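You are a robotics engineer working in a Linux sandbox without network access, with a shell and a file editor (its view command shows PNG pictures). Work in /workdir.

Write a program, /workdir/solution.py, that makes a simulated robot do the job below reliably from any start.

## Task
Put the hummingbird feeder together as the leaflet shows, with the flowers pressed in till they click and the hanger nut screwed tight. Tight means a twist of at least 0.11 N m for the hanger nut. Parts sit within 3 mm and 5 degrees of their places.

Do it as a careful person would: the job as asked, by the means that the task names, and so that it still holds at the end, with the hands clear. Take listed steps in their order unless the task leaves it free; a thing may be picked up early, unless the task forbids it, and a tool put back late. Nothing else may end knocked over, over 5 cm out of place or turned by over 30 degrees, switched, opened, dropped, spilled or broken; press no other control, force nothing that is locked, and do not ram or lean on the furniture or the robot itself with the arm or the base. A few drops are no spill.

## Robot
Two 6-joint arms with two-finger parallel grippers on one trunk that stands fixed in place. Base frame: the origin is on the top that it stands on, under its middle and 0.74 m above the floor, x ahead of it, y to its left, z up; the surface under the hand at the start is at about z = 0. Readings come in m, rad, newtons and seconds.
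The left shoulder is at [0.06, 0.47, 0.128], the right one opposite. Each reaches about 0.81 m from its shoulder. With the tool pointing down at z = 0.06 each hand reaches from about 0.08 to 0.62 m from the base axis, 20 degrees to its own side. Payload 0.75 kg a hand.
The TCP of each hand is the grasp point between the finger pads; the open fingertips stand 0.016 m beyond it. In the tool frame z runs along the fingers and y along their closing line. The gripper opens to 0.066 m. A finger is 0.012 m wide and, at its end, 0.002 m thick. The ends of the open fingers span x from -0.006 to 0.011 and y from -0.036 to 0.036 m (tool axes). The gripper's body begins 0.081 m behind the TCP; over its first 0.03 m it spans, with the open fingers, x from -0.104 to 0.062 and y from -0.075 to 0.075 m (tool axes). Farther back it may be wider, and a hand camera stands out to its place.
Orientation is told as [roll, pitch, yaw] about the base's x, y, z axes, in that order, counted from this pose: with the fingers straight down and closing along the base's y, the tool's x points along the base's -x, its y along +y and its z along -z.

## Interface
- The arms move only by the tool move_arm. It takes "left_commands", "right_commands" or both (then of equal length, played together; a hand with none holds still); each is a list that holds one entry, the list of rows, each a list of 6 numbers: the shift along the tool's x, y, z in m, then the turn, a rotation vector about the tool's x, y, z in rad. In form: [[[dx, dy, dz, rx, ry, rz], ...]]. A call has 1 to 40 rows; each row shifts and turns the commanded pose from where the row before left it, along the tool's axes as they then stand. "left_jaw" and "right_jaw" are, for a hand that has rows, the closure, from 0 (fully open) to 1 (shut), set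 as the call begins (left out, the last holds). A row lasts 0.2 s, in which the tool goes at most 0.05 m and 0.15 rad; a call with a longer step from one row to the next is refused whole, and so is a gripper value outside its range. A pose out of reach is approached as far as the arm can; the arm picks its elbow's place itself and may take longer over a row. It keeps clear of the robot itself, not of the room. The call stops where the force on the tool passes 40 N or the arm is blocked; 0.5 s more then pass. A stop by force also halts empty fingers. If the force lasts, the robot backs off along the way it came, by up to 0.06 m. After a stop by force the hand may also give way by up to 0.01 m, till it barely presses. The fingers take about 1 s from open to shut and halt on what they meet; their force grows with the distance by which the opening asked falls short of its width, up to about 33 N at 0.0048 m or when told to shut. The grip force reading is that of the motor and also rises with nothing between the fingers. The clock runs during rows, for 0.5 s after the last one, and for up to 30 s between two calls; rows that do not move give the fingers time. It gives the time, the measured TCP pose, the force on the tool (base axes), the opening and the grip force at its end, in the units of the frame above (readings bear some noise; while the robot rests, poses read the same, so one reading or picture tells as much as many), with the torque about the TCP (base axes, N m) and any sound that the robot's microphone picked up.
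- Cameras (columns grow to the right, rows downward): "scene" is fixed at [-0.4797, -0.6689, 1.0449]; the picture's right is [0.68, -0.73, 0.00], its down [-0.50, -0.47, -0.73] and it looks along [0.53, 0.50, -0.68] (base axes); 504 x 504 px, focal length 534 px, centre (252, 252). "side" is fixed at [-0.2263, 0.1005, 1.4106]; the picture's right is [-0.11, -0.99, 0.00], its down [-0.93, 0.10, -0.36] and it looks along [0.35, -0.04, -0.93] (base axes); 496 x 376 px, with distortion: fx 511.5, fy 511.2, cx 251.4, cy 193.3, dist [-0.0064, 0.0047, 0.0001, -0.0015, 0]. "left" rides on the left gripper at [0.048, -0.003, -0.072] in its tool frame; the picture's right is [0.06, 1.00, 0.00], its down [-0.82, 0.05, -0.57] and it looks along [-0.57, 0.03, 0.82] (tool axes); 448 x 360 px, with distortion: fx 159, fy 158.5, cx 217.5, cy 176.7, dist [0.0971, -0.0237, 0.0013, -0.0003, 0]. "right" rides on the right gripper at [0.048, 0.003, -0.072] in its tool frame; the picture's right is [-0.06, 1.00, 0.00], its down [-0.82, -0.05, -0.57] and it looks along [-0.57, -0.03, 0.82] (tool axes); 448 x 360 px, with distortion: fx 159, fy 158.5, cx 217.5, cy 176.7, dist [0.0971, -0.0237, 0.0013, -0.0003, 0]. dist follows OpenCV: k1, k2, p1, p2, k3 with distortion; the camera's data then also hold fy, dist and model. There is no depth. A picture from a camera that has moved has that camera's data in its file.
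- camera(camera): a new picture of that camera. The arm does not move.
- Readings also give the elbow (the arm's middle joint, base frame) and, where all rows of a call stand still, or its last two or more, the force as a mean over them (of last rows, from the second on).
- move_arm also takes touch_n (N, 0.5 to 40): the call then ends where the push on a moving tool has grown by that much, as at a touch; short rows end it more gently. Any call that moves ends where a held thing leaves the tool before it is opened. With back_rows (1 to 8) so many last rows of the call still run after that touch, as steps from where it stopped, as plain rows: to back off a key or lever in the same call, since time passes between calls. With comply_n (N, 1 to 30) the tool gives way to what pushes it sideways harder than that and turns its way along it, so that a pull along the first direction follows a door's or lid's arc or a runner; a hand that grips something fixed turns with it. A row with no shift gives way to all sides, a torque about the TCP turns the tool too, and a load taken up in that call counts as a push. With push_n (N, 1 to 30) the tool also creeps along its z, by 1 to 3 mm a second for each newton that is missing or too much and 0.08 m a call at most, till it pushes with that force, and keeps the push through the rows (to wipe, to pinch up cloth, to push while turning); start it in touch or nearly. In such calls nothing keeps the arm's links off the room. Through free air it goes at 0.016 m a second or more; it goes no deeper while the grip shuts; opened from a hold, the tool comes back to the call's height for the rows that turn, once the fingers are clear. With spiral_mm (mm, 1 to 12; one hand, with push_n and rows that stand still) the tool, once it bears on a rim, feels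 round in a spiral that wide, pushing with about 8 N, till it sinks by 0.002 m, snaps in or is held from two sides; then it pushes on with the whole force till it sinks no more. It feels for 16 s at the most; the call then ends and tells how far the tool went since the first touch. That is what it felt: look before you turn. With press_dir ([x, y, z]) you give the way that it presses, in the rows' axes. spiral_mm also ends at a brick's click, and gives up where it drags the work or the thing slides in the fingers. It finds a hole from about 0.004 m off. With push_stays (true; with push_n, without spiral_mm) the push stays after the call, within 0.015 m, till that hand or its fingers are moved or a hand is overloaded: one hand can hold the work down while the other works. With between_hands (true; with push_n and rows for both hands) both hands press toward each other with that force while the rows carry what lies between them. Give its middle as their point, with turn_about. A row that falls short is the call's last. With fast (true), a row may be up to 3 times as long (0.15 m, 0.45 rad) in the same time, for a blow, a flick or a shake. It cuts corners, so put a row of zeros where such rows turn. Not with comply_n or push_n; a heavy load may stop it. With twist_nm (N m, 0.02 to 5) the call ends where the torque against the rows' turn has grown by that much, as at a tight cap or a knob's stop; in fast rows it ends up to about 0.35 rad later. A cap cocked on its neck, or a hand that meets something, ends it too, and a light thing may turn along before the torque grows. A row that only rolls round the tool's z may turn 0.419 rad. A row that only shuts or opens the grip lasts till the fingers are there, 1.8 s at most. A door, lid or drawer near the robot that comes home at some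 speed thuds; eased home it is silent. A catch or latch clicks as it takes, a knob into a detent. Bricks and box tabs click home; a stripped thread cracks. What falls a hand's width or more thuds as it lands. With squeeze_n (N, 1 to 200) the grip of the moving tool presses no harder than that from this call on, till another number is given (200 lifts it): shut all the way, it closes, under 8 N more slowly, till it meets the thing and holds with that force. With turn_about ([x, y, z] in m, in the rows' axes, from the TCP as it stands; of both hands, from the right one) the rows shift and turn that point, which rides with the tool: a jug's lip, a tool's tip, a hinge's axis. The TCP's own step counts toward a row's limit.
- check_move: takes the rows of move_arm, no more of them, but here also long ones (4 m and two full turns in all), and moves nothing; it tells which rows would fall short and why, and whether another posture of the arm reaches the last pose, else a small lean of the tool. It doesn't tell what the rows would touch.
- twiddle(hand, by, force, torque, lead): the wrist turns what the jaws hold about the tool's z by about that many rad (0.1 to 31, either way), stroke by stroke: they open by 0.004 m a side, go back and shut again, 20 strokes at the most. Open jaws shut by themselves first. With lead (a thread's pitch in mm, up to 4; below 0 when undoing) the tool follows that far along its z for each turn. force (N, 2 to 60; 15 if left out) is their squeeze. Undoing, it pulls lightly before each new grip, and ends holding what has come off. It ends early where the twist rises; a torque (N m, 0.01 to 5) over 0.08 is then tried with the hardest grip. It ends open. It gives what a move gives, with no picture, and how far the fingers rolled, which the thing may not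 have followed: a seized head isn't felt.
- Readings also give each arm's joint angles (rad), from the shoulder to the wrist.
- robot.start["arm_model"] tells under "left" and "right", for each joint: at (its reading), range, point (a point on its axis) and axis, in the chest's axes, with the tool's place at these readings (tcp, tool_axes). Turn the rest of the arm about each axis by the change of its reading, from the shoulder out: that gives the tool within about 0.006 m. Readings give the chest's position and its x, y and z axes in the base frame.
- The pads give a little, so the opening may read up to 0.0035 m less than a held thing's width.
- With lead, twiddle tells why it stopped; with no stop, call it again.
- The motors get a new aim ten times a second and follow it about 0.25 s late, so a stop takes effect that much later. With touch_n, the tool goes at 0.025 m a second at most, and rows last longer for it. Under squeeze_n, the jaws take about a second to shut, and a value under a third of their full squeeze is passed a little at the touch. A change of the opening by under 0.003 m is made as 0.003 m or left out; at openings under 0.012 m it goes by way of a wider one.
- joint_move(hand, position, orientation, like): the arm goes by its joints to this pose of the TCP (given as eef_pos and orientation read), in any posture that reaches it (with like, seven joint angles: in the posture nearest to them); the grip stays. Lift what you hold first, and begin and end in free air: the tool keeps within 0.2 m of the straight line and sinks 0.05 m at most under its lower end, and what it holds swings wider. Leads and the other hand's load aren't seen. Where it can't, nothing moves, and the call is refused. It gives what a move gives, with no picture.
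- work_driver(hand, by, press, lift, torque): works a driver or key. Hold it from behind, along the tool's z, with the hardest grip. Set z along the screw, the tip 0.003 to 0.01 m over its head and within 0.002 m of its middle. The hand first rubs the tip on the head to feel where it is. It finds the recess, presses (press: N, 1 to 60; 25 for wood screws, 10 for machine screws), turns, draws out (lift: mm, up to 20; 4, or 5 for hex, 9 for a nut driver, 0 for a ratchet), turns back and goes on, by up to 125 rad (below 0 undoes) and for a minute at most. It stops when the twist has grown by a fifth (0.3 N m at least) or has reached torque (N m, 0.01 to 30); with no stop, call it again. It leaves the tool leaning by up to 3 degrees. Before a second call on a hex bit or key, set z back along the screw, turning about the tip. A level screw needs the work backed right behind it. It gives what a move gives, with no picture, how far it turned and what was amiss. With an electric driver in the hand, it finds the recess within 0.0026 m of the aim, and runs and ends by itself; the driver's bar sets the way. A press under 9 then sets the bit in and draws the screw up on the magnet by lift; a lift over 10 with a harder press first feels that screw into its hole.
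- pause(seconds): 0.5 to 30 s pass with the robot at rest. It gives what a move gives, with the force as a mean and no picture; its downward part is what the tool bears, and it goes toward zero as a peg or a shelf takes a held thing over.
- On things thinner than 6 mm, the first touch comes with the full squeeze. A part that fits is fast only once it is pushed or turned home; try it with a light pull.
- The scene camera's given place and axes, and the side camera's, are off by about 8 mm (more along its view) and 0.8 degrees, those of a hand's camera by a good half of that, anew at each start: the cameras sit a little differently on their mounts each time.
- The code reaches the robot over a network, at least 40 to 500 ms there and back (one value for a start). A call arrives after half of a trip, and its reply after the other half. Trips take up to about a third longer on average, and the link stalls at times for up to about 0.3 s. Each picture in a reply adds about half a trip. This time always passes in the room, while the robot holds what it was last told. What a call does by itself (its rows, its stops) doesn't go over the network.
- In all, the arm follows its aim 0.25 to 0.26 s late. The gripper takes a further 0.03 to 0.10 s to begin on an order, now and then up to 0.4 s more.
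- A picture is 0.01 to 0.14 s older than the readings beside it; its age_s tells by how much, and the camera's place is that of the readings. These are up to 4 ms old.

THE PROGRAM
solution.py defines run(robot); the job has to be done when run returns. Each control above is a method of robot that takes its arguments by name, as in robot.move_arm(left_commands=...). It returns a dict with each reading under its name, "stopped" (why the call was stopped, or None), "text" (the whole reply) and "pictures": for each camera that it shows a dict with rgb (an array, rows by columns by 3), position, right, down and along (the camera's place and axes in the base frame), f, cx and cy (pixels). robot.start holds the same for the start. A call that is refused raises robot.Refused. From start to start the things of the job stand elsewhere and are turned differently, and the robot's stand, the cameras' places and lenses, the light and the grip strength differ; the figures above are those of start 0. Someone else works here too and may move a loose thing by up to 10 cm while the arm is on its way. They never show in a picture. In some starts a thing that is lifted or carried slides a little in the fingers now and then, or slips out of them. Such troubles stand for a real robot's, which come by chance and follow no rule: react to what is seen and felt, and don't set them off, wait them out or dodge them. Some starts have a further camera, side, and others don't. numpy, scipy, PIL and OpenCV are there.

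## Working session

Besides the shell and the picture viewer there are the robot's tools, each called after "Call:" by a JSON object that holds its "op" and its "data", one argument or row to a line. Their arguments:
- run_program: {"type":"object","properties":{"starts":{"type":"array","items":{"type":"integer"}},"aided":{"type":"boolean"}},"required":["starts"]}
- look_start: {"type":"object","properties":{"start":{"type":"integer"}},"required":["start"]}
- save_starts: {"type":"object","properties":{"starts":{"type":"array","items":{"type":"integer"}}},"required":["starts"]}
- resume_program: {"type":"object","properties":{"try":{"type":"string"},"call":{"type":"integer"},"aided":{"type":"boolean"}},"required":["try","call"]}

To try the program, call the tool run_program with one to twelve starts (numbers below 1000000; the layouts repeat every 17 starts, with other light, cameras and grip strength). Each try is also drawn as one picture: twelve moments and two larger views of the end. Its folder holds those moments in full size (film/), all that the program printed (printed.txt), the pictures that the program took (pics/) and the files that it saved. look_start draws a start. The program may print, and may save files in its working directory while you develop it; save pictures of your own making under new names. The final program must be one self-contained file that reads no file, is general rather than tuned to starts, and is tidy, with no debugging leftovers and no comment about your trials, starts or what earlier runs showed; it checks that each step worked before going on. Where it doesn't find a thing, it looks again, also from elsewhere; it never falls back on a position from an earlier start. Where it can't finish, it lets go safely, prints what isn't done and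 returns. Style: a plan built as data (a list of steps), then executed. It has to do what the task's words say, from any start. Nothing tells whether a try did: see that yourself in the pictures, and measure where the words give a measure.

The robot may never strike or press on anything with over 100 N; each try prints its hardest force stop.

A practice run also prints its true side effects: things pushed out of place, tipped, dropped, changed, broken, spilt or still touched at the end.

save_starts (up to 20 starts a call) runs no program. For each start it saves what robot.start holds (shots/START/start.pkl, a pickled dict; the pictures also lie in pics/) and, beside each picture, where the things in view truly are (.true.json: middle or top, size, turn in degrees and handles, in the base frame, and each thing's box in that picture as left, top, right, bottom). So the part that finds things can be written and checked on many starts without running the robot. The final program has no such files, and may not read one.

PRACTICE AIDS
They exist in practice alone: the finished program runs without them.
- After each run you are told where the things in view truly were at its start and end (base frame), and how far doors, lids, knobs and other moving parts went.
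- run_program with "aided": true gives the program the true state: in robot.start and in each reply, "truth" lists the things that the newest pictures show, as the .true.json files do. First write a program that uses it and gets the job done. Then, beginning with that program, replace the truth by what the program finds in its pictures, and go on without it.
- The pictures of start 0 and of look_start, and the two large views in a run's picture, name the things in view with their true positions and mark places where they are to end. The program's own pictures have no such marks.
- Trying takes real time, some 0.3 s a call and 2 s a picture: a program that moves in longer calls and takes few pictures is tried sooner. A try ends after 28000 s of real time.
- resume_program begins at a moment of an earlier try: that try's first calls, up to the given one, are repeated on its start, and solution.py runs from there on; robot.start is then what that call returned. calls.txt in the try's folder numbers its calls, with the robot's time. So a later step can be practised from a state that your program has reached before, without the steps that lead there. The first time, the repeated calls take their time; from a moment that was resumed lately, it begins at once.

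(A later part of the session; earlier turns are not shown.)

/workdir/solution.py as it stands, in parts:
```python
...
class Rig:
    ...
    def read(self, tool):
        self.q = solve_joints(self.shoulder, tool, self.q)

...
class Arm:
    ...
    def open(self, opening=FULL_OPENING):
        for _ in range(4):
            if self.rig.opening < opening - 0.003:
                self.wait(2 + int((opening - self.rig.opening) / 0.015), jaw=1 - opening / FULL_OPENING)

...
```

```bash
cd /workdir/dev; cat src/85_job.py
```

```text
# ---------------------------------------------------------------- handling the parts

SPOTS = level_grid([-0.004] * 2, [0.0042] * 2, 0.0005).reshape(-1, 3)
WRIST_TURN, FIRST_TURN = 2.8, 1.7
TIP, EYE_FOOT = UP * TIP_Z, NUT_BODY[-1][1] * MM
TIGHT = 0.33  # N m at the wrist: the twist asked for, the wrist's own friction and a margin


def next_peck(misses):
    """The offset at which a hole is likeliest to be hit, after misses at some others."""
    def catch(spots):
        return np.exp(-(cdist(SPOTS[:, :2], spots[:, :2]) / 0.0015) ** 2)

    chance = np.exp(-(np.linalg.norm(SPOTS, axis=1) / 0.0024) ** 2) * (1 - 0.85 * catch(misses)).prod(1)
    return SPOTS[(chance @ catch(SPOTS)).argmax()]


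class Job:
    """The two arms at work on the feeder."""

    def __init__(self, robot):
        self.robot, self.world = robot, World(robot.start)
        self.arms = {hand: Arm(robot, self.world, hand) for hand in HANDS}
        self.turned = 0.0  # how far the nut has been screwed on

    def other(self, arm):
        return next(a for a in self.arms.values() if a is not arm)

    def park(self, arm):
        if np.abs(arm.q - PARKED * mirror(arm.hand)).max() > 0.1:
            arm.travel(PARKED * mirror(arm.hand))

    # Looking

    def look_round(self):
        """Finds the parts, the leaflet and the rack, and learns the arms' errors on the way."""
        world, shots = self.world, []
        for arm in self.arms.values():
            world.observe(arm.rig, self.robot.start['pictures'][arm.hand])
            arm.line(shifted(arm.tool, np.array([-0.03, 0, max(0.28 - pos(arm.tool)[2], 0.01)])), 0.03)
        for arm in self.arms.values():
            self.park(arm)
        for arm in self.arms.values():
            for q in survey_joints(arm.rig):
                arm.steer(between(arm.q, q, 0.06))
                shots.append((arm.rig, arm.snap()))
                world.observe(*shots[-1])
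            arm.steer(between(arm.q, PARKED * mirror(arm.hand), 0.06))
        review(world, shots)
        if forget_drawings(world):
            review(world, shots)
        for arm in self.arms.values():
            arm.take(arm.reply)

    def views(self, point, far, count):
        """Looks at a point from several sides, one after another."""
        world, taken = self.world, []
        options = [(arm, q) for arm in self.arms.values() for q in view_joints(Space(world, arm.rig, parked=True), point, far)]
        for _ in range(min(count, len(options))):
            def cost(option):
                arm, q = option
                way = unit(pos(arm.rig.chain(q)[2] @ arm.rig.eye()) - point)
                alike = max((way @ seen for seen in taken), default=0)
                return np.linalg.norm((q - arm.q) * JOINT_LEVERS) + 4 * max(alike - 0.5, 0)

            arm, q = min(options, key=cost)
            self.look_from(arm, q)
            taken.append(unit(pos(arm.rig.camera()) - point))
            yield arm

    def look_from(self, arm, q):
        self.park(self.other(arm))
        arm.travel(q)
        arm.look()

    def search(self, thing):
        """Looks for a part, one view after another: where it was last, at patches of its colour and its twins, all over the table."""
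        world, visited = self.world, []
        last = [thing.place()] if thing.known else []
        twins = [twin for twin in world.all_of(TWINS.get(thing.kind)) if twin.sure and twin.holder is None]
        arms = sorted(self.arms.values(), key=lambda arm: sum(np.linalg.norm(arm.rig.shoulder - place) for place in last))
        lookouts = [(arm, q) for arm in arms for q in survey_joints(arm.rig)]
        while lookouts:
            places = [place for place in last + world.hints[thing.kind][::-1] + [twin.place() for twin in twins]
                      if all(np.linalg.norm(place - seen) > 0.05 for seen in visited)]
            if places and len(visited) < 5:
                visited.append(places[0])
                for twin in twins:
                    if np.linalg.norm(twin.place() - places[0]) < 0.02:
                        twin.forget()
                yield from self.views(places[0], 0.24, 2 + (len(visited) == 1))
                continue
            arm, q = lookouts.pop(0)
            if Space(world, arm.rig, parked=True).clearance(q, arm.balls()) > 0.015:
                self.look_from(arm, q)
                yield arm

    def find(self, thing):
        if not thing.sure and not any(thing.sure for _ in self.search(thing)):
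            raise Setback(f"the {thing.kind} isn't to be seen")

    def study(self, thing):
        """Judges from close by how a loose part lies; true if that came off."""
        for arm in self.views(thing.place(), 0.2, 2):
            self.world.recheck(arm.rig, arm.picture, thing)
            if thing.judged_from < CLOSE:
                return True
        return False

    # Taking and letting go

    def approach(self, thing, seat):
        """Brings a hand before a part and looks at it; gives the arm, its grasp and the seat that it serves, if any."""
        if any(arm.load for arm in self.arms.values()):
            raise Setback('a hand is still full')
        target, seen_by, blind = seat, None, 0
        for _ in range(8):
            if not thing.sure:
                self.find(thing)
                target, seen_by = seat, None
            _, hand, T = best_pick(self.world, thing, seat)
            if hand:
                target = seat
            elif target is not seat:
                _, hand, T = best_pick(self.world, thing, target)
            if not hand and thing.holder is None and thing.kind != 'basin':
                if thing.judged_from > CLOSE and self.study(thing):
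                    continue
                target = best_stopover(self.world, thing, seat)
                _, hand, T = best_pick(self.world, thing, target)
            if not hand:
                break
            arm = self.arms[hand]
            if arm is seen_by and arm.near(backed(T), 0.02, 0.25):
                return arm, T, target
            self.park(self.other(arm))
            opening = widest_opening(Space(self.world, arm.rig, [thing]), thing.kind, T)
            arm.travel(arm.rig.joints_for(backed(T)), jaw=1 - opening / FULL_OPENING)
            picture = arm.look()
            if thing.kind != 'basin':
                self.world.recheck(arm.rig, picture, thing)
                blind += thing.match is None
                thing.misses = int(thing.match is None and blind < 3)
                if thing.misses:
                    arm.rig.shun()
            seen_by = arm
        self.world.question(thing)
        self.start_afresh()
        raise Setback(f"the {thing.kind} can't be got at")

    def grip(self, thing, seat):
        """Closes a hand on a part; gives the arm and the seat to go to."""
        arm, T, target = self.approach(thing, seat)
        arm.open(widest_opening(Space(self.world, arm.rig, [thing]), thing.kind, T))
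        arm.line(backed(T, 0.015))
        arm.settle(backed(T, 0.015), 2 * MM, PAD, tries=6)
        arm.line(T, 0.006)
        arm.settle(T, 1.2 * MM, PAD, tries=4)
        arm.shut()
        if not arm.filled(thing.kind):
            self.let_go(arm, thing)
            arm.look()
            raise Setback(f"the {thing.kind} wasn't gripped")
        local = inv(arm.tool) @ thing.world()
        local = shifted(local, -apply(local, UP * FITS[thing.kind].grip) * [0, 1, 0])
        jolt = spread([1.5 * MM, 1.5 * MM, 0.8 * MM], [0.02, 0.02, 0.15], rot(arm.tool).T)
        self.world.put(thing, arm.rig, arm.tool @ local, pivoted(jolt, pos(local) - PAD))
        return arm, target

    def check_hold(self, arm, thing):
        """Sees how a part sits in the fingers."""
        arm.look()
        if not arm.filled(thing.kind):
            raise Setback(f'the {thing.kind} slipped out of the fingers')

    def lift(self, arm, thing):
        """Raises a part off what it lies on, or off the rod, unless it hangs free."""
        low = Space(self.world, arm.rig).room(arm.tool, arm.balls()) < 0.022
        height = max(LIFT * low, (ROD_TOP + 0.015 - thing.floor()) * on_rod(self.world, thing))
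        if height > 0:
            arm.line(shifted(arm.tool, UP * height), 0.01)
        self.check_hold(arm, thing)

    def let_go(self, arm, thing):
        arm.open(opening_for(thing.kind))
        arm.line(backed(arm.tool), 0.012)

    def put_down(self, arm, thing, frame):
        """Lowers a part on to the table and leaves it there."""
        T = frame @ inv(thing.local)
        arm.line(shifted(T, UP * 0.008), 0.008)
        arm.settle(shifted(T, UP * 0.008), MM, PAD)
        arm.line(shifted(T, -UP * 0.003), 0.003, free=False)
        R = thing.shape.settled(rot(frame))
        self.world.put(thing, None, thing.shape.resting(thing.place(), R), table_spread(thing.shape, R, 0.003, 0.1))
        self.let_go(arm, thing)
        self.world.recheck(arm.rig, arm.look(), thing)

    # Carrying

    def best_frame(self, arm, thing, seat):
        """The best of a seat's frames for the part as it is held."""
        tools = seat.frames @ inv(thing.local)
        merit = seat.rate(Space(self.world, arm.rig, [thing]), thing.kind, tools, margin=0.3)
        q = arm.rig.joints_for(shifted(tools, UP * seat.rise))
        merit -= seat.costs + arm.rig.effort(q)
        if thing.kind == 'cover' and seat.final:
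            merit[np.arange(len(merit)) % (len(SPINS) // 5) > 0] -= 2.5
        if thing.kind == 'nut' and seat.final:
            merit[q[:, 5] > WRIST_TURN - FIRST_TURN] -= 2.5
        if not np.isfinite(merit).any():
            raise Setback(f"the {thing.kind} can't be put in its place as it is held")
        return seat.frames[merit.argmax()]

    def sight(self, arm, thing, above):
        """Looks at the feeder past the part in the hand, from as near a pose of the tool as will do; true if it is seen."""
        rig, basin = arm.rig, self.world['basin']
        hidden = 1 - np.uint8(arm.picture.blocked)
        blank(hidden, rig.lens, apply(inv(rig.eye()) @ thing.local, thing.shape.hull))
        shifts = np.array([far * heading(spin) + UP * up for far in (0.03, 0.06, 0.1, 0.15, 0.2, 0.25)
                           for spin in SPINS[::2] for up in (-0.08, -0.04, 0.01, 0.06)])
        tools = shifted(above, shifts)
        uv = rig.lens.project(apply(inv(tools @ rig.eye()) @ basin.world(), basin.shape.hull[basin.shape.hull[:, 2] < 0.03][::3]))
        share = (rig.lens.inside(uv, 12) * sample(hidden, uv)).mean(1)
        q = rig.joints_for(tools)
        merit = np.minimum(share, 0.8) - 2 * np.linalg.norm(shifts, axis=1) - 0.5 * rig.distaste(q)
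        merit[~in_range(q, 0.05) | (Space(self.world, rig).clearance(q, arm.balls()) < 0.02)] = -np.inf
        if np.isfinite(merit).any():
            arm.travel(q[merit.argmax()])
        self.check_hold(arm, thing)
        seen = any(part.match for part in basin.with_riders(self.world) if part.big)
        if not seen:
            rig.shun()
        return seen

    def carry(self, arm, thing, seat):
        """Brings a part over its seat, after a look at the feeder; gives the part's pose in the seat."""
        sighted, there = not seat.final, False
        for _ in range(7):
            frame = self.best_frame(arm, thing, seat_of(self.world, thing.kind) if seat.final else seat)
            above = shifted(frame, UP * seat.rise) @ inv(thing.local)
            if not sighted:
                sighted = self.sight(arm, thing, above)
            elif there and arm.near(above, 0.012, 0.15):
                return frame
            else:
                arm.travel(arm.rig.joints_for(above))
                self.check_hold(arm, thing)
                there = True
        raise Setback(f"the {thing.kind} doesn't come over its place")

    def move_feeder(self, shift):
        """Lifts the feeder a little by its rod, and shifts or turns it."""
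        basin = self.world['basin']
        arm, _ = self.grip(basin, shift)
        start = basin.world()
        motions = shift.motions(pos(start), easing(max(np.linalg.norm(shift.by) / 0.008, abs(shift.spin) / 0.07)))
        lifted = shifted(arm.tool, UP * shift.rise)
        arm.line(lifted, 0.004)
        arm.steer(arm.rig.joints_for(motions @ lifted))
        self.check_hold(arm, basin)
        self.put_down(arm, basin, basin.shape.resting(basin.place(), rot(squared(basin))))

    def bring(self, thing):
        """Brings a part over its seat on the feeder, if need be by way of the table; gives the arm."""
        for _ in range(7):
            self.find(thing)
            self.find(self.world['basin'])
            shift = best_shift(self.world, thing, EASY if thing.kind == 'flower' else 0)
            if shift:
                self.move_feeder(shift)
                continue
            arm, seat = self.grip(thing, seat_of(self.world, thing.kind))
            self.lift(arm, thing)
            seat = seat or spare_seat(self.world, thing)
            frame = self.carry(arm, thing, seat)
            if seat.final:
                return arm
            self.put_down(arm, thing, frame)
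        raise Setback(f"the {thing.kind} doesn't get to the feeder")

    # Fitting

    def over_seat(self, thing, tool=None):
        """Where the mouth of a held part is, now or in a pose of the tool, from where it will be in the seat under it."""
        mouth, T = UP * FITS[thing.kind].mouth, thing.world() if tool is None else tool @ thing.local
        return apply(T, mouth) - apply(seat_under(self.world, thing), mouth)

    def tool_over_seat(self, thing, offset):
        return shifted(seat_under(self.world, thing), offset) @ inv(thing.local)

    def peck(self, arm, thing, offset, depth):
        """Lowers a part gently through some offset from its seat to a depth under that; gives where it caught, if it did."""
        level = self.tool_over_seat(thing, offset)
        arm.line(shifted(level, UP * 0.006), 0.006)
        touch = arm.sink(level, apply(thing.local, UP * FITS[thing.kind].mouth), depth)
        if not arm.filled(thing.kind):
            raise Setback(f'the {thing.kind} slipped out of the fingers')
        return None if touch is None else self.over_seat(thing, touch)

    def enter(self, arm, thing, rim):
        """Feels a part past a rim at some height over its seat: it pecks here and there, and looks again now and then."""
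        misses, depth = np.zeros((0, 3)), min(0.006, rim - 0.003)
        for count in range(1, 13):
            level = max(misses[:, 2].max(), rim - 0.0025) if len(misses) else rim
            miss = self.peck(arm, thing, next_peck(misses) + UP * level, depth)
            if miss is None or self.over_seat(thing)[2] < 0.0035 or 'snap' in arm.sounds:
                return
            misses = np.r_[misses, [miss]]
            if count % 3 == 0:
                arm.line(shifted(arm.tool, UP * 0.008), 0.006)
                before = self.over_seat(thing)
                self.check_hold(arm, thing)
                misses += self.over_seat(thing) - before
                if tilt_of(thing.world()) > 12 * DEG:
                    break
        raise Setback(f"the {thing.kind} doesn't go in")

    def descend(self, arm, thing):
        """Takes a part down into its seat, a little at a time so that it can't press hard on the way."""
        def height():
            return self.over_seat(thing)[2]

        arm.sounds = ''
        for rim in [rim for rim in rims(thing.kind) if rim < height() + 0.004] + [0.0]:
            for stop in np.arange(rim + 0.009, height() - 0.008, 0.02)[::-1]:
                arm.line(self.tool_over_seat(thing, UP * stop), 0.008, free=False)
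                if height() > stop + 0.007:
                    self.enter(arm, thing, height())
            if rim:
                self.enter(arm, thing, rim)
        arm.sink(self.tool_over_seat(thing, 0), apply(thing.local, UP * FITS[thing.kind].mouth), 0.001)

    def leave(self, arm, thing, holder):
        """Leaves a part in its seat, and looks at it there."""
        seat = seat_under(self.world, thing)
        if thing.done:
            self.world.put(thing, holder, seat, spread(0.3 * MM, [0.004, 0.004, 0.1]))
        else:
            T = pose(np.r_[pos(seat)[:2], pos(thing.world())[2]], rot(squared(thing)))
            self.world.put(thing, holder, T, spread([0.8 * MM, 0.8 * MM, 2.5 * MM], [0.02, 0.02, 0.05]))
        self.let_go(arm, thing)
        arm.look()

    def stack(self, kind):
        """Slides a part down the rod."""
        thing = self.world[kind]
        arm = self.bring(thing)
        self.descend(arm, thing)
        self.leave(arm, thing, self.world['basin'])
        thing.done = seated(thing)

    def push_home(self, arm, point, forces):
        """Presses ever harder till there is a click."""
        q, at = arm.q.copy(), apply(arm.tool, point)
        for force in forces:
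            if 'snap' in arm.sounds or not arm.press(force, point, q) or np.linalg.norm((apply(arm.tool, point) - at)[:2]) > 0.004:
                break
        arm.press(0, point)
        return 'snap' in arm.sounds

    def poke(self, flower):
        """Presses a flower that sits loose in its hole with the shut fingertips."""
        arm, T, _ = self.approach(flower, Seat(spun(flower.world()), 0.027))
        tip = min(FINGER_ENDS, key=lambda end: apply(T, end)[2])
        T = pose(apply(flower.world(), UP * flower.shape.height) - rot(T) @ tip, rot(T))
        arm.shut()
        arm.sounds = ''
        arm.line(shifted(T, UP * 0.006))
        arm.settle(shifted(T, UP * 0.006), MM, tip)
        arm.line(shifted(T, -UP * 0.004), 0.003, free=False)
        flower.done = self.push_home(arm, tip, (7, 12, 17, 22, 28))
        arm.line(backed(shifted(T, UP * 0.008)))
        arm.look()

    def plant(self):
        """Presses one more flower into the cover."""
        world, cover = self.world, self.world['cover']
        flower = min((t for t in world.all_of('flower') if not t.done),
                     key=lambda t: 0.3 * t.tries + (np.linalg.norm(t.place() - cover.place()) + (not t.sure) * 0.2 if t.known else 0.9))
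        flower.tries += 1
        if flower.sure and seated(flower):
            return self.poke(flower)
        if flower.holder is cover:
            world.release(flower)
        arm = self.bring(flower)
        self.descend(arm, flower)
        if self.over_seat(flower)[2] > 0.005 and 'snap' not in arm.sounds:
            raise Setback("the flower isn't in its hole")
        flower.done = self.push_home(arm, pos(flower.local), (7, 12, 17))
        self.leave(arm, flower, cover)

    def make_room(self):
        """Moves the feeder to where a hand can turn the nut from straight above."""
        self.find(self.world['basin'])
        shift = best_shift(self.world, self.world['nut'], EASY)
        if shift:
            self.move_feeder(shift)

    def sound(self, arm, nut):
        """Touches the rod's tip with the nut's face, beside the bore, and takes the nut's height in the hand from that."""
        rim = FITS['nut'].plug
        if self.peck(arm, nut, arm.tool[:3, 1] * 0.0065 + UP * (rim + 0.002), 0.008) is None:
            raise Setback("the rod's tip isn't where it was seen")
        nut.local = inv(arm.tool) @ shifted(nut.world(), UP * (rim - self.over_seat(nut)[2]))
        arm.line(shifted(arm.tool, UP * 0.006), 0.006)

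    def twist(self, arm, nut, most):
        """Turns the nut on by an angle, or as far as the wrist goes; gives the torque at the wrist."""
        angle = np.clip(WRIST_TURN - arm.aim[5], 0, most)
        self.turned += angle
        nut.local = shifted(nut.local, -UP * np.clip(pos(nut.local)[2] - NUT_HOME, 0, angle * PITCH / (2 * np.pi)))
        return arm.roll(angle)

    def start_thread(self, arm, nut):
        """Gives the nut a first turn as it is held, so that it can then turn both ways without taking the feeder along."""
        arm.press(3, PAD)
        self.world.put(nut, self.world['basin'], seat_under(self.world, nut), spread([0.3 * MM, 0.3 * MM, 0.5 * MM], 0.005))
        self.turned = 0.0
        self.twist(arm, nut, FIRST_TURN)
        arm.press(0, PAD)

    def take_eye(self, arm, nut):
        """Takes the nut by its eye, with the fingertips just over its body; the shutting fingers turn the eye square."""
        for aside in (0, np.pi / 2, np.pi / 4):
            arm.open(opening_for('nut'))
            arm.roll((arm.aim[5] + aside + WRIST_TURN) % np.pi - WRIST_TURN - arm.aim[5])
            arm.look()
            R = swing(axis_of(arm.tool), -UP) @ rot(arm.tool)
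            arm.settle(pose(apply(nut.world(), UP * (EYE_FOOT + 0.002)) - R @ TIP, R), MM, TIP, tries=6)
            arm.shut()
            if 0.001 < arm.rig.opening < 0.01:
                return
        raise Setback("the nut's eye wasn't gripped")

    def stroke(self, arm, nut):
        """Turns the nut as far as the wrist goes; true once it is tight. For its last turns the fingertips press on it
        hard, which closes up the stack, keeps the feeder from turning along and tells the nut's height."""
        self.take_eye(arm, nut)
        seating, tight = self.turned * PITCH / (2 * np.pi) > FITS['nut'].seat - NUT_HOME - 0.0006, False
        q = arm.q.copy()
        if not all(arm.press(force, TIP, q) for force in ((12, 24) if seating else (4,))):
            raise Setback('the push on the nut was stopped')
        while arm.aim[5] < WRIST_TURN - 0.01 and not tight:
            tight = self.twist(arm, nut, 0.08 if seating else 1.6) > TIGHT and seating and arm.roll(0) > TIGHT
        height = apply(inv(nut.frame()) @ arm.tool, TIP)[2] - EYE_FOOT
        arm.press(0, TIP)
        if tight and height > NUT_HOME + 0.004:
            raise Setback('the nut jams above its seat')
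        return tight

    def screw(self):
        """Sets the nut on the rod and screws it tight."""
        world, nut = self.world, self.world['nut']
        if nut.holder is None:
            arm = self.bring(nut)
            self.sound(arm, nut)
            self.descend(arm, nut)
            self.start_thread(arm, nut)
        else:
            arm, T, _ = self.approach(nut, seat_of(world, 'nut'))
            arm.line(shifted(T, UP * 0.015), 0.008)
        nut.done = any(self.stroke(arm, nut) for _ in range(24))
        self.let_go(arm, nut)
        arm.look()

    # Setbacks and checks

    def start_afresh(self):
        for arm in self.arms.values():
            arm.rig.shunned.clear()

    def recover(self):
        """Frees the hands after a setback: a part still held is set down, one that has slipped is taken for lost."""
        for arm in self.arms.values():
            thing = arm.load
            arm.rig.shun(1.4)
            if thing and not arm.filled(thing.kind):
                self.world.lose(thing, landings(self.world, thing))
            elif thing and thing.kind == 'basin':
                self.put_down(arm, thing, thing.shape.resting(thing.place(), rot(squared(thing))))
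            elif thing:
                self.lift(arm, thing)
                self.put_down(arm, thing, self.carry(arm, thing, spare_seat(self.world, thing)))
            if Space(self.world, arm.rig).clearance(arm.q, arm.balls()) < 0.01 or thing and thing.misses:
                arm.open(min(max(arm.rig.opening + 0.012, opening_for(thing.kind) if thing else 0), FULL_OPENING))
                arm.line(backed(arm.tool))

    def inspect(self):
        """Looks at the finished feeder from two sides, and takes the hands away."""
        list(self.views(self.world['basin'].place(), 0.26, 2))
        self.clear_hands()

    def clear_hands(self):
        for arm in self.arms.values():
            self.park(arm)

    def planted(self):
        return sum(flower.done for flower in self.world.all_of('flower'))
```

```bash
cd /workdir/dev; cat src/70_arm.py src/75_survey.py
```

```text
# ---------------------------------------------------------------- moving an arm

USUAL_SAG, USUAL_SLACK = np.array([[0, -11, -10, 0, 0, 0], [7, 8, 9, 4, 5, 7]]) * 1e-3
STIFFNESS, ELBOW = np.array([43, 290, 240, 10, 37, 10]), 2
CARE = np.array([1, 1, 0.6, 0.04, 0.04, 0.02])  # how much shifts and turns of the tool count against each other


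class Setback(Exception):
    """A step didn't work out and may be tried again."""


class Arm:
    """Steers one arm in its joints, each of which trails its aim by a friction lag that is learnt on the way."""

    def __init__(self, robot, world, hand):
        self.robot, self.world, self.hand, self.rig = robot, world, hand, world.rigs[hand]
        self.reply, self.aim, self.synced, self.picture = robot.start, self.rig.q.copy(), False, None
        self.sag, self.slack, self.sounds = USUAL_SAG.copy(), USUAL_SLACK.copy(), ''

    @property
    def q(self):
        return self.rig.q

    @property
    def tool(self):
        return self.rig.world()

    @property
    def load(self):
        return next((thing for thing in self.world.known() if thing.holder is self.rig), None)

    def reading(self, name):
        return self.reply[f'{self.hand}_{name}']

    def take(self, reply):
        """Takes in the robot's reply; false if the arm didn't get through its rows."""
        self.reply, self.rig.play, self.rig.q = reply, np.zeros(6), read_joints(reply, self.hand)
        self.rig.read(read_tool(reply, self.hand))
        self.rig.opening = self.reading('grip_width')
        self.sounds += ' '.join(line for line in reply['text'].lower().splitlines() if 'sound' in line or 'hear' in line)
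        short = 'out of reach' in reply['text']
        if short:
            self.rig.shun(1.5)
        if reply['stopped'] or short:
            self.aim, self.synced = self.q.copy(), False
            return False
        return True

    def send(self, aims, jaw=None, **options):
        """Commands the poses of these joint angles, a row each; false if the robot stopped on the way."""
        for first in range(0, len(aims), 40):
            part = aims[first:first + 40]
            T = linkage(self.rig.shoulder, np.r_[[self.aim], part])[2]
            steps = inv(T[:-1]) @ T[1:]
            options[self.hand + '_commands'] = [np.c_[pos(steps), log_rot(rot(steps))].round(9).tolist()]
            if jaw is not None:
                options[self.hand + '_jaw'] = float(np.clip(jaw, 0, 1))
            try:
                reply = self.robot.move_arm(**options)
            except self.robot.Refused as refusal:
                raise Setback(f'a move was refused: {refusal}') from None
            self.aim = part[-1].copy()
            if not self.take(reply):
                return False
        return True

    def wait(self, rows=1, **options):
        return self.send(np.tile(self.aim, (rows, 1)), **options)

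    def sync(self):
        """Makes the commanded pose known again after a stop, by commanding the present pose outright."""
        q = self.q.copy()
        T = linkage(self.rig.shoulder, q)[2]
        try:
            reply = self.robot.joint_move(hand=self.hand, position=pos(T).tolist(), like=np.insert(q * mirror(self.hand), 2, 0).tolist(),
                                          orientation=Rotation.from_matrix(rot(T) @ TOOL_DOWN).as_euler('xyz').tolist())
        except self.robot.Refused:
            return
        self.aim, self.synced = q, True
        self.take(reply)

    def steer(self, targets, lead=1.0, free=True, **options):
        """Leads the joints through these angles, with each aim ahead by the lag for the way that the joint turns.
        A move that isn't free may end on something, and teaches the lags only if it gets down to its end."""
        lag = np.clip(self.aim - self.q, self.sag - self.slack, self.sag + self.slack)
        way, turned_at, aims = np.zeros(6), self.q.copy(), []
        for target, later in zip(targets, np.r_[targets[1:], targets[-1:]]):
            moving = np.abs(later - turned_at) > 0.0012
            way, turned_at = np.where(moving, np.sign(later - turned_at), way), np.where(moving, later, turned_at)
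            aims.append(target + np.where(way != 0, self.sag + way * self.slack * lead, lag))
        done = self.send(subdivide(self.rig.shoulder, self.aim, np.array(aims)), **options)
        if done and (free or np.diff(pos(self.rig.chain(np.array([targets[-1], self.q]))[2])[:, 2]) < 0.0015):
            short = np.clip(targets[-1] - self.q, -0.012, 0.012) * (way != 0)
            self.sag = np.clip(self.sag + 0.4 * short, USUAL_SAG - 0.02, USUAL_SAG + 0.02)
            self.slack = np.clip(self.slack + 0.1 * short * way, 0.4 * USUAL_SLACK, 2 * USUAL_SLACK)
        return done

    def miss(self, goal, point=np.zeros(3)):
        """The shift and the turn that would take a point of the tool to where a goal pose has it."""
        return np.r_[apply(goal, point) - apply(self.tool, point), log_rot(rot(goal) @ rot(self.tool).T)]

    def near(self, goal, far, angle):
        off = self.miss(goal)
        return np.linalg.norm(off[:3]) < far and np.linalg.norm(off[3:]) < angle

    def correct(self, goal, point, free=True):
        """A small step that takes a point of the tool to its place, with as little motion of the joints as will do.
        The elbow moves in jerks, so it keeps still unless it has more than a jerk to go."""
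        points, axes, T = self.rig.chain(self.q)
        J = twists(axes, points - apply(T, point)) * CARE[:, None]
        step = damped(J, self.miss(goal, point) * CARE)
        if abs(step[ELBOW]) < 0.02:
            step = damped(J * (np.arange(6) != ELBOW), self.miss(goal, point) * CARE)
        if not self.steer((self.q + step)[None], lead=0.9, free=free):
            raise Setback(f'the {self.hand} hand met something')

    def settle(self, goal, within, point, tries=3):
        for _ in range(tries):
            if np.linalg.norm(self.miss(goal, point) * CARE) > within:
                self.correct(goal, point)

    def sink(self, level, point, depth):
        """Lowers a point of the tool to a depth under a level pose, in small steps that also correct its drift;
        gives the pose in which something began to bear it, if anything did."""
        aim = height = lowest = -self.miss(level, point)[2]
        touch, least = self.tool, self.reading('force')[2]
        while height > -depth:
            aim = min(aim, height) - 0.002
            self.correct(shifted(level, UP * aim), point, free=False)
            height, force = -self.miss(level, point)[2], self.reading('force')[2]
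            if height < lowest - 0.0007 and height - aim < 0.012:
                lowest, touch, least = height, self.tool, min(least, force)
            elif force > max(4.5, least + 1.5) or height - aim > 0.009:
                return touch
        return None

    def line(self, goal, step=0.012, **options):
        """Moves the tool straight to a pose, about a step a row and gently at the end."""
        T = self.tool
        spin = log_rot(rot(goal) @ rot(T).T)
        share = easing(max(np.linalg.norm(pos(goal) - pos(T)) / step, np.linalg.norm(spin) / 0.1))
        targets = self.rig.joints_for(pose(pos(T) + share * (pos(goal) - pos(T)), exp_rot(share * spin) @ rot(T)), self.q)
        room = Space(self.world, self.rig).arm_room(np.r_[[self.q], targets])
        if room.min() < min(room[0], 0) - 0.006:
            raise Setback(f'the {self.hand} arm has no room')
        return self.steer(targets, **options)

    def press(self, force, point, about=None):
        """Has a point of the tool push down with a force, by the joints' stiffness; about are the joint angles to keep to."""
        q = self.q if about is None else about
        points, axes, T = self.rig.chain(q)
        give = -force * np.cross(axes, apply(T, point) - points)[:, 2] / STIFFNESS
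        aim = q + self.sag + give + self.slack * np.clip(give / self.slack, -1, 1)
        return self.send(subdivide(self.rig.shoulder, self.aim, np.linspace(self.aim, aim, 4)[1:]))

    def roll(self, angle):
        """Turns the last joint alone; gives the torque that this joint then bears."""
        turned = self.aim + np.eye(6)[5] * angle
        if not self.send(np.linspace(self.aim, turned, 2 + int(abs(angle) / 0.4))[1:]):
            raise Setback(f'the {self.hand} wrist was stopped')
        return -axis_of(read_tool(self.reply, self.hand)) @ self.reading('ft_torque')

    def open(self, opening=FULL_OPENING):
        for _ in range(4):
            if self.rig.opening < opening - 0.003:
                self.wait(2 + int((opening - self.rig.opening) / 0.015), jaw=1 - opening / FULL_OPENING)

    def shut(self):
        self.wait(3 + int(self.rig.opening / 0.02), jaw=1)

    def balls(self):
        """The fingers and their load."""
        balls, load = finger_balls(self.rig.opening), self.load
        if load is None:
            return balls
        inside = filling(load.shape)
        return np.r_[balls, np.c_[apply(load.local, inside[:, :3]), inside[:, 3]]]

    def filled(self, kind):
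        """Whether the fingers stand as far apart as they do on such a part."""
        return max(FITS[kind].width - 0.006, 0.001) < self.rig.opening < FITS[kind].width + 0.003

    def travel(self, q, **options):
        """Goes round all obstacles to these joint angles."""
        if not self.synced:
            self.sync()
        route = find_route(Space(self.world, self.rig), self.q, q, self.balls())
        if route is None:
            raise Setback(f'the {self.hand} arm has no free way')
        pace = 0.035 if self.load else 0.05
        for a, b in zip(route, route[1:]):
            share = easing(max(np.linalg.norm((b - a) * JOINT_LEVERS) / pace, np.abs(b - a).max() / 0.14))
            if not self.steer(a + share * (b - a), **options):
                raise Setback(f'the {self.hand} arm was stopped on its way')

    def snap(self):
        """A picture from the hand's camera, once the arm is at rest."""
        self.wait()
        data = self.robot.camera(camera=self.hand)['pictures'][self.hand]
        self.rig.note_mount(read_tool(self.reply, self.hand), told_pose(data))
        return data

    def look(self):
        self.picture = self.world.observe(self.rig, self.snap())
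        return self.picture


def damped(J, wanted):
    return np.linalg.solve(J.T @ J + 1e-4 * np.eye(6), J.T @ wanted)


def easing(steps):
    """Shares of a way, about so many steps long, that slow down towards its end."""
    pace = np.r_[0.5, np.ones(int(steps)), [0.5, 0.2] if steps > 1 else []]
    return np.cumsum(pace)[:, None] / pace.sum()


def subdivide(shoulder, first, aims):
    """Puts in rows wherever a step would be longer than the robot takes."""
    aims = np.r_[[first], aims]
    T = linkage(shoulder, aims)[2]
    steps = inv(T[:-1]) @ T[1:]
    counts = 1 + np.maximum(np.linalg.norm(pos(steps), axis=1) / 0.046, np.linalg.norm(log_rot(rot(steps)), axis=1) / 0.138).astype(int)
    return np.concatenate([np.linspace(a, b, count + 1)[1:] for a, b, count in zip(aims, aims[1:], counts)])


# ---------------------------------------------------------------- looking round

# Poses of the right hand (x, y, z in m; yaw, pitch, roll in degrees), mirrored for the left.
SURVEY = [(0.30, -0.10, 0.27, 25, 0, 0), (0.24, -0.13, 0.26, 150, 10, 15), (0.17, -0.27, 0.24, 185, 5, -10),
          (0.27, -0.43, 0.24, 95, 20, 25), (0.40, -0.40, 0.25, 15, 0, -20), (0.42, -0.27, 0.27, -60, 25, 20),
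          (0.30, -0.22, 0.25, -95, 30, 0), (0.33, -0.24, 0.25, 40, -10, 20)]
CELL = 0.003
RACK, LEAFLET, LEAFLET_LEAN = (0.056, 0.226, 0.022), (0.193, 0.42, 0.265), 23 * DEG


def survey_joints(rig):
    side = 1 if rig.hand == 'right' else -1
    x, y, z, yaw, pitch, roll = np.array(SURVEY).T
    R = turn(2, side * yaw * DEG) @ turn(0, side * roll * DEG) @ tool_axes(0, pitch * DEG)
    return solve_joints(rig.shoulder, pose(np.c_[x, side * y, z], R))


def level_grid(low, high, step, z=0.0):
    return np.stack(np.meshgrid(*(np.arange(a, b, step) for a, b in zip(low, high)), [z], indexing='ij'), -1)[:, :, 0]


def top_view(world, views, z):
    """The points of a level plane, and how pale they look on the whole where no part stands."""
    P = level_grid(TABLE_LOW, TABLE_HIGH, CELL, z)
    total, weights = np.zeros((2,) + P.shape[:2])
    for camera, picture in views:
        C = apply(inv(camera), P)
        uv = picture.lens.project(C)
        weight = picture.free(uv) / (C * C).sum(-1)
        total, weights = total + weight * sample(np.float32(ramp(picture.pale, 0, 0.2)), uv), weights + weight
    for place, radius in [(t.place(), t.shape.radius + 0.006) for t in world.known()] + [(np.zeros(3), 0.07)]:
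        total[np.linalg.norm((P - place)[..., :2], axis=-1) < radius] = 0
    return P, np.float32(total / (weights + 1e-9))


def best_patch(P, pale, size, yaws, open_behind=False):
    """The pose at which a pale rectangle stands out best from what is round it, and how well it does."""
    offsets, found = level_grid([-0.252] * 2, [0.2535] * 2, CELL), []
    for yaw in yaws:
        X = offsets @ turn(2, yaw)
        beyond = np.abs(X[..., :2]) - np.array(size[:2]) / 2
        out = beyond.max(-1)
        inside, ring = out < 0, (out > 0.004) & (out < 0.022) & ~(open_behind & (X[..., 0] > 0))
        sides, ends = ring & (beyond[..., 1] < 0), ring & (beyond[..., 0] < 0)
        kernel = inside / inside.sum() - 0.75 * sides / sides.sum() - 0.25 * ends / ends.sum()
        score = cv2.filter2D(pale, -1, np.float32(kernel), borderType=cv2.BORDER_CONSTANT)
        found.append((score.max(), pose(P.reshape(-1, 3)[score.argmax()] * [1, 1, 0], turn(2, yaw))))
    return max(found, key=lambda item: item[0])


def find_fixtures(world, views):
    """Finds the leaflet by its foot and the rack by its top."""
    world.fixtures.clear()
    score, T = best_patch(*top_view(world, views, 0.0), (0.03, LEAFLET[1]), np.arange(-40, 41, 1.5) * DEG, open_behind=True)
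    if score > 0.15:
        world.fixtures['leaflet'] = Fixture(T @ pose([LEAFLET[0] / 2 - 0.015, 0, 0]), *LEAFLET, LEAFLET_LEAN)
    P, pale = top_view(world, views, RACK[2])
    pale[(np.abs(P[..., 1]) > 0.54) | (P[..., 0] > 0.62) | (P[..., 0] < 0.03)] = 0
    for fixture in world.fixtures.values():
        pale[fixture.distance(P) < 0.03] = 0
    score, T = best_patch(P, pale, RACK, np.arange(-90, 90, 2) * DEG)
    if score > 0.15:
        world.fixtures['rack'] = Fixture(T, *RACK)


def review(world, shots):
    """Goes through the pictures again with the arms' errors as they are now known, and finds the fixtures in them."""
    views = []
    for rig, data in shots:
        picture = world.observe(rig, data)
        views.append((rig.camera(), picture))
    find_fixtures(world, views)


def forget_drawings(world):
    """Forgets parts that seem to lie under the leaflet, since they are only drawn on it; true if there were any."""
    leaflet = world.fixtures.get('leaflet')
    drawings = [thing for thing in world.known() if leaflet and leaflet.distance(thing.place()) < 0.03]
    for thing in drawings:
        thing.forget()
    return bool(drawings)
```

```bash
cd /workdir/dev; cp /workdir/solution.py /tmp/clean_050.py; python3 - <<'E'
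import glob
for f in sorted(glob.glob('src/*.py')):
    if '85_' in f or '70_' in f or '75_' in f: continue
    L=open(f).read().splitlines()
    for i,l in enumerate(L):
        if len(l)>120:
            print(f[4:],i+1,len(l)); print(l)
            if i+1<len(L) and (l.rstrip().endswith(',') or l.count('(')>l.count(')') or l.count('[')>l.count(']') or l.count('"""')==1): print(L[i+1])
E
```

```text
20_kinematics.py 50 123
    return pose(reply[hand + '_eef_pos'], Rotation.from_euler('xyz', reply[hand + '_orientation']).as_matrix() @ TOOL_DOWN)
30_shapes_core.py 29 121
        inside = np.zeros((int((self.height + 2 * GRID_REACH) / GRID), int((self.radius + GRID_REACH) / GRID)), np.uint8)
30_shapes_core.py 81 125
            rows[:, :3], rows[:, 3:6], rows[:, 6:9], rows[:, 9], rows[:, 10:] = P, tangent, hint, kind, (hue, np.any(centre))
30_shapes_core.py 102 124
                add(np.r_[self.centre[j], 0] + rz[:, :1] * out + rz[:, 1:] * UP, self.run[j, 0] * out + self.run[j, 1] * UP,
                    nr * out + nz * UP, STEP, self.hue[j], self.centre[j])
31_shapes.py 5 126
        (AXIS, [(0, 0), (66, 0), (67.4, 2.5), (67.7, 27.2), (64, 27), (64, 4), (7.7, 4), (7.7, 20), (5.5, 23), (0, 23)], RED),
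        (AXIS, hoop(89.8, 17.1, 3.1), RED),
31_shapes.py 10 121
        (AXIS, [(3.85, 7.3), (58, 7.3), (58, 0), (63, 0), (63, 7.3), (68.7, 7.3), (68.5, 12.5), (28.1, 13), (27.8, 26.6),
                (26.2, 27), (26.2, 13), (3.85, 13)], RED)],
31_shapes.py 12 123
        marks=[(c, 4.25, 13, HOLE, RED) for c in fivefold(48)] + [(AXIS, 3.85, 13, HOLE, RED)], rests=[0, 180], five=True),
    'tube': Shape(CLEAR, [(AXIS, [(22, 0), (24.7, 0), (25.1, 85.2), (22, 85.2)], CLEAR)], rests=[0, 90]),
31_shapes.py 17 126
        (AXIS, [(3.65, 7), (12, 7), (12, 15), (75.1, 0.6), (75.1, 3.1), (45, 13.6), (13.6, 21.5), (13.7, 41.1), (3.65, 41.1)],
         GREEN)],
31_shapes.py 26 125
    'nut': Shape(BRASS, [(AXIS, NUT_BODY, BRASS)], loose=[(0, 18), (7, 20), (10, 27), (7, 35), (0, 37)], rests=[90, 0, 119]),
}
40_picture.py 40 129
        rgb[..., k] += woody * ramp(rgb[..., k], 244, 252) * np.maximum(rgb[..., k + 1] * wood[k] / wood[k + 1] - rgb[..., k], 0)
40_picture.py 45 125
    return pose(data['position'], Rotation.from_matrix(np.array([data['right'], data['down'], data['along']]).T).as_matrix())
40_picture.py 65 131
        bent = np.stack([x * gain + 2 * p1 * x * y + p2 * (r2 + 2 * x * x), y * gain + p1 * (r2 + 2 * y * y) + 2 * p2 * x * y], -1)
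40_picture.py 100 122
            BRASS: ramp(gold, 0.08, 0.38) * ramp(gold + 0.5 * warm, 0.05, 0.3) * ramp(gold - 0.3 * warm, 0.0, 0.15) * lit,
            GREEN: ramp(-warm, 0.2, 0.45) * ramp(gold - 0.6 * warm, -0.02, 0.18) * lit,
40_picture.py 123 129
        dark = (np.maximum.reduce([r, g, b]) < 64) & (b < 1.6 * r + 7) & (g < 1.35 * r + 7) & (r < 1.6 * g + 7) & (g < 2 * b + 7)
40_picture.py 129 122
        """Whether a patch as a whole has the colour's tone: yellow or brass, blue or grey, clear plastic or pale wood."""
40_picture.py 131 124
        return {YELLOW: rust < 0.1, BRASS: rust > 0.07, BLUE: np.quantile(self.pale[where], 0.9) > 0.75, CLEAR: pale > 0.25,
                WHITE: pale > 0.27 and light > 0.25}.get(colour, True)
40_picture.py 160 121
        offset = steps[best] + np.clip(0.25 * (before - after) / np.minimum(before - 2 * at + after, -1e-6), -0.25, 0.25)
45_match.py 127 127
        """How well the fitted shape and its colour cover each other, from 0 to 1; a thin loop counts more than by its size."""
45_match.py 130 132
        steps = np.linspace(-1, 1, 22 + 16 * looped) * min(shape.size * (1 + 0.3 * looped), 1.3 * shape.radius if shape.five else 1)
45_match.py 142 137
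            loop = np.linalg.norm(np.cross(rays, apply(T, UP * shape.loose[:, 1].mean())), axis=1) < shape.loose[:, 0].max() + self.pixel
45_match.py 143 123
            fit -= 0.2 * ramp((0.07 - colour[beside & loop]).sum(), 0, 4) + 0.2 * ramp(colour[beside & ~loop].sum(), 2, 12)
45_match.py 154 128
        return spread([across, across, across + 0.003 * np.linalg.norm(centre)], 2 * across / self.shape.radius, facing(centre))
50_world.py 33 121
        bumps = (weight * np.exp(-(((q - bad) * JOINT_LEVERS) ** 2).sum(-1) / 0.15 ** 2) for bad, weight in self.shunned)
50_world.py 132 123
            return table_spread(self.shape, rot(self.local), 0.03 if self.misses and self.kind == 'basin' else 0.003, 0.12)
50_world.py 230 137
        return [(thing.shape, back @ thing.world()) for thing in self.things if (thing.sure or thing.holder is rig) and thing is not but]
50_world.py 286 131
        """When a flower on the cover is missed, turns the feeder by as many fifths as bring its flowers to where they are seen."""
50_world.py 294 132
            matches = [Match(picture, flower.shape, back @ flower.world(), spread(1.5 * MM, 0.03), self.in_front(rig, flower)).fit()
                       for flower in flowers]
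50_world.py 302 124
        loose = sorted((t for t in self.known() if t.holder is None and not t.big), key=lambda t: (t.misses, t.judged_from))
50_world.py 322 133
            match = Match(picture, shape, inv(camera) @ shape.resting(about, R, floor), prior + self.doubt(rig, place), others).fit()
50_world.py 401 130
                if not wanted or any(np.linalg.norm(t.place() - place) < 0.7 * shape.radius for t in self.all_of(kind) if t.sure):
50_world.py 427 126
                blank(mask, lens, apply(at, np.concatenate([5 * MM * COMPASS + UP * z for z in np.arange(0.02, 0.21, 0.02)])))
60_space.py 33 131
    return np.concatenate([shoulder + share * (elbow - shoulder), elbow + share * (wrist - elbow)], -2), np.repeat([0.06, 0.04], 9)
60_space.py 98 121
        """The least gap around the arm and the gripper's body, also to the arm's upper part and to the robot's posts."""
60_space.py 101 130
        own = np.linalg.norm(apply(T, np.r_[BODY[::3, :3], [[0, 0, 0]]])[..., None, :] - links[..., None, :7, :], axis=-1) - 0.075
60_space.py 105 132
        return np.minimum.reduce([self.room(T, BODY), (self.gap(links[..., 6:, :]) - radii[6:]).min(-1), own.min((-1, -2)), *posts])
60_space.py 127 125
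        raised = [space.rig.joints_for(shifted(tools, UP * lift - np.r_[(pos(tools[0]) - space.rig.shoulder)[:2], 0] * back))
                  for lift in (0.04, 0.09, 0.16, 0.24) for back in (0, 0.25)]
80_grasps.py 77 130
    return next((wide for wide in openings if space.room(path, finger_balls(wide), table=False).min() > 0.004), opening_for(kind))
80_grasps.py 113 126
        """The merits of putting a part here, by the spin and the lean of its grasp; the cover keeps its turn to the basin."""
80_grasps.py 154 128
            merit = picks + (seat.merits(world, rig, thing) if seat else -abs(skew)) - rig.effort(rig.joints_for(backed(tools)))
80_grasps.py 173 121
    """The first of the fewest seats on the table by way of which a part gets upright and into the right hand, if any."""
80_grasps.py 181 143
    picks = np.array([[pick_merits(world, rig, thing, frame)[1].max(0) for rig in rigs] for frame in [squared(thing)] + [s[1] for s in stops]])
80_grasps.py 197 125
        return Seat(np.concatenate([spun(T) for T in holes if all(np.linalg.norm(pos(T) - p) > 0.02 for p in taken)]), 0.027)
80_grasps.py 209 124
    """The heights over its seat at which a part can catch on its way down: the rod's tip and shoulder, and the last rim."""
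80_grasps.py 211 122
    rod = [ROD_TOP - fit.mouth - fit.seat - less for less in (0, THREAD)] if kind not in ('flower', 'tube', 'nut') else []
80_grasps.py 218 122
    return isinstance(thing.holder, Thing) and abs(pos(thing.local)[2] - seat) < 0.0035 and tilt_of(thing.local) < 6 * DEG
80_grasps.py 222 131
    return np.linalg.norm((pos(thing.world()) - pos(world['basin'].world()))[:2]) < 0.012 and thing.kind not in ('basin', 'flower')
80_grasps.py 238 136
    frames = np.array([shape.resting(spot, turn(2, spin) @ R) for R in ways for spot in spots for spin in SPINS[::2]]).reshape(-1, 4, 4)
80_grasps.py 241 133
    return Seat(shifted(frames, UP * np.maximum(0.0015 - tips, 0)[:, None]), LIFT, False, np.repeat(costs, len(frames) // len(ways)))
80_grasps.py 262 123
        return (puts - np.clip(2.5 - picks, 0, 0.7) * (thing.kind != 'nut')).max() if np.isfinite(picks).any() else -np.inf
80_grasps.py 268 126
    shifts += [Shift(far * heading(way), 0) for far in (0.025, 0.045, 0.07, 0.1, 0.14) for way in np.arange(2, 11) * 30 * DEG]
```

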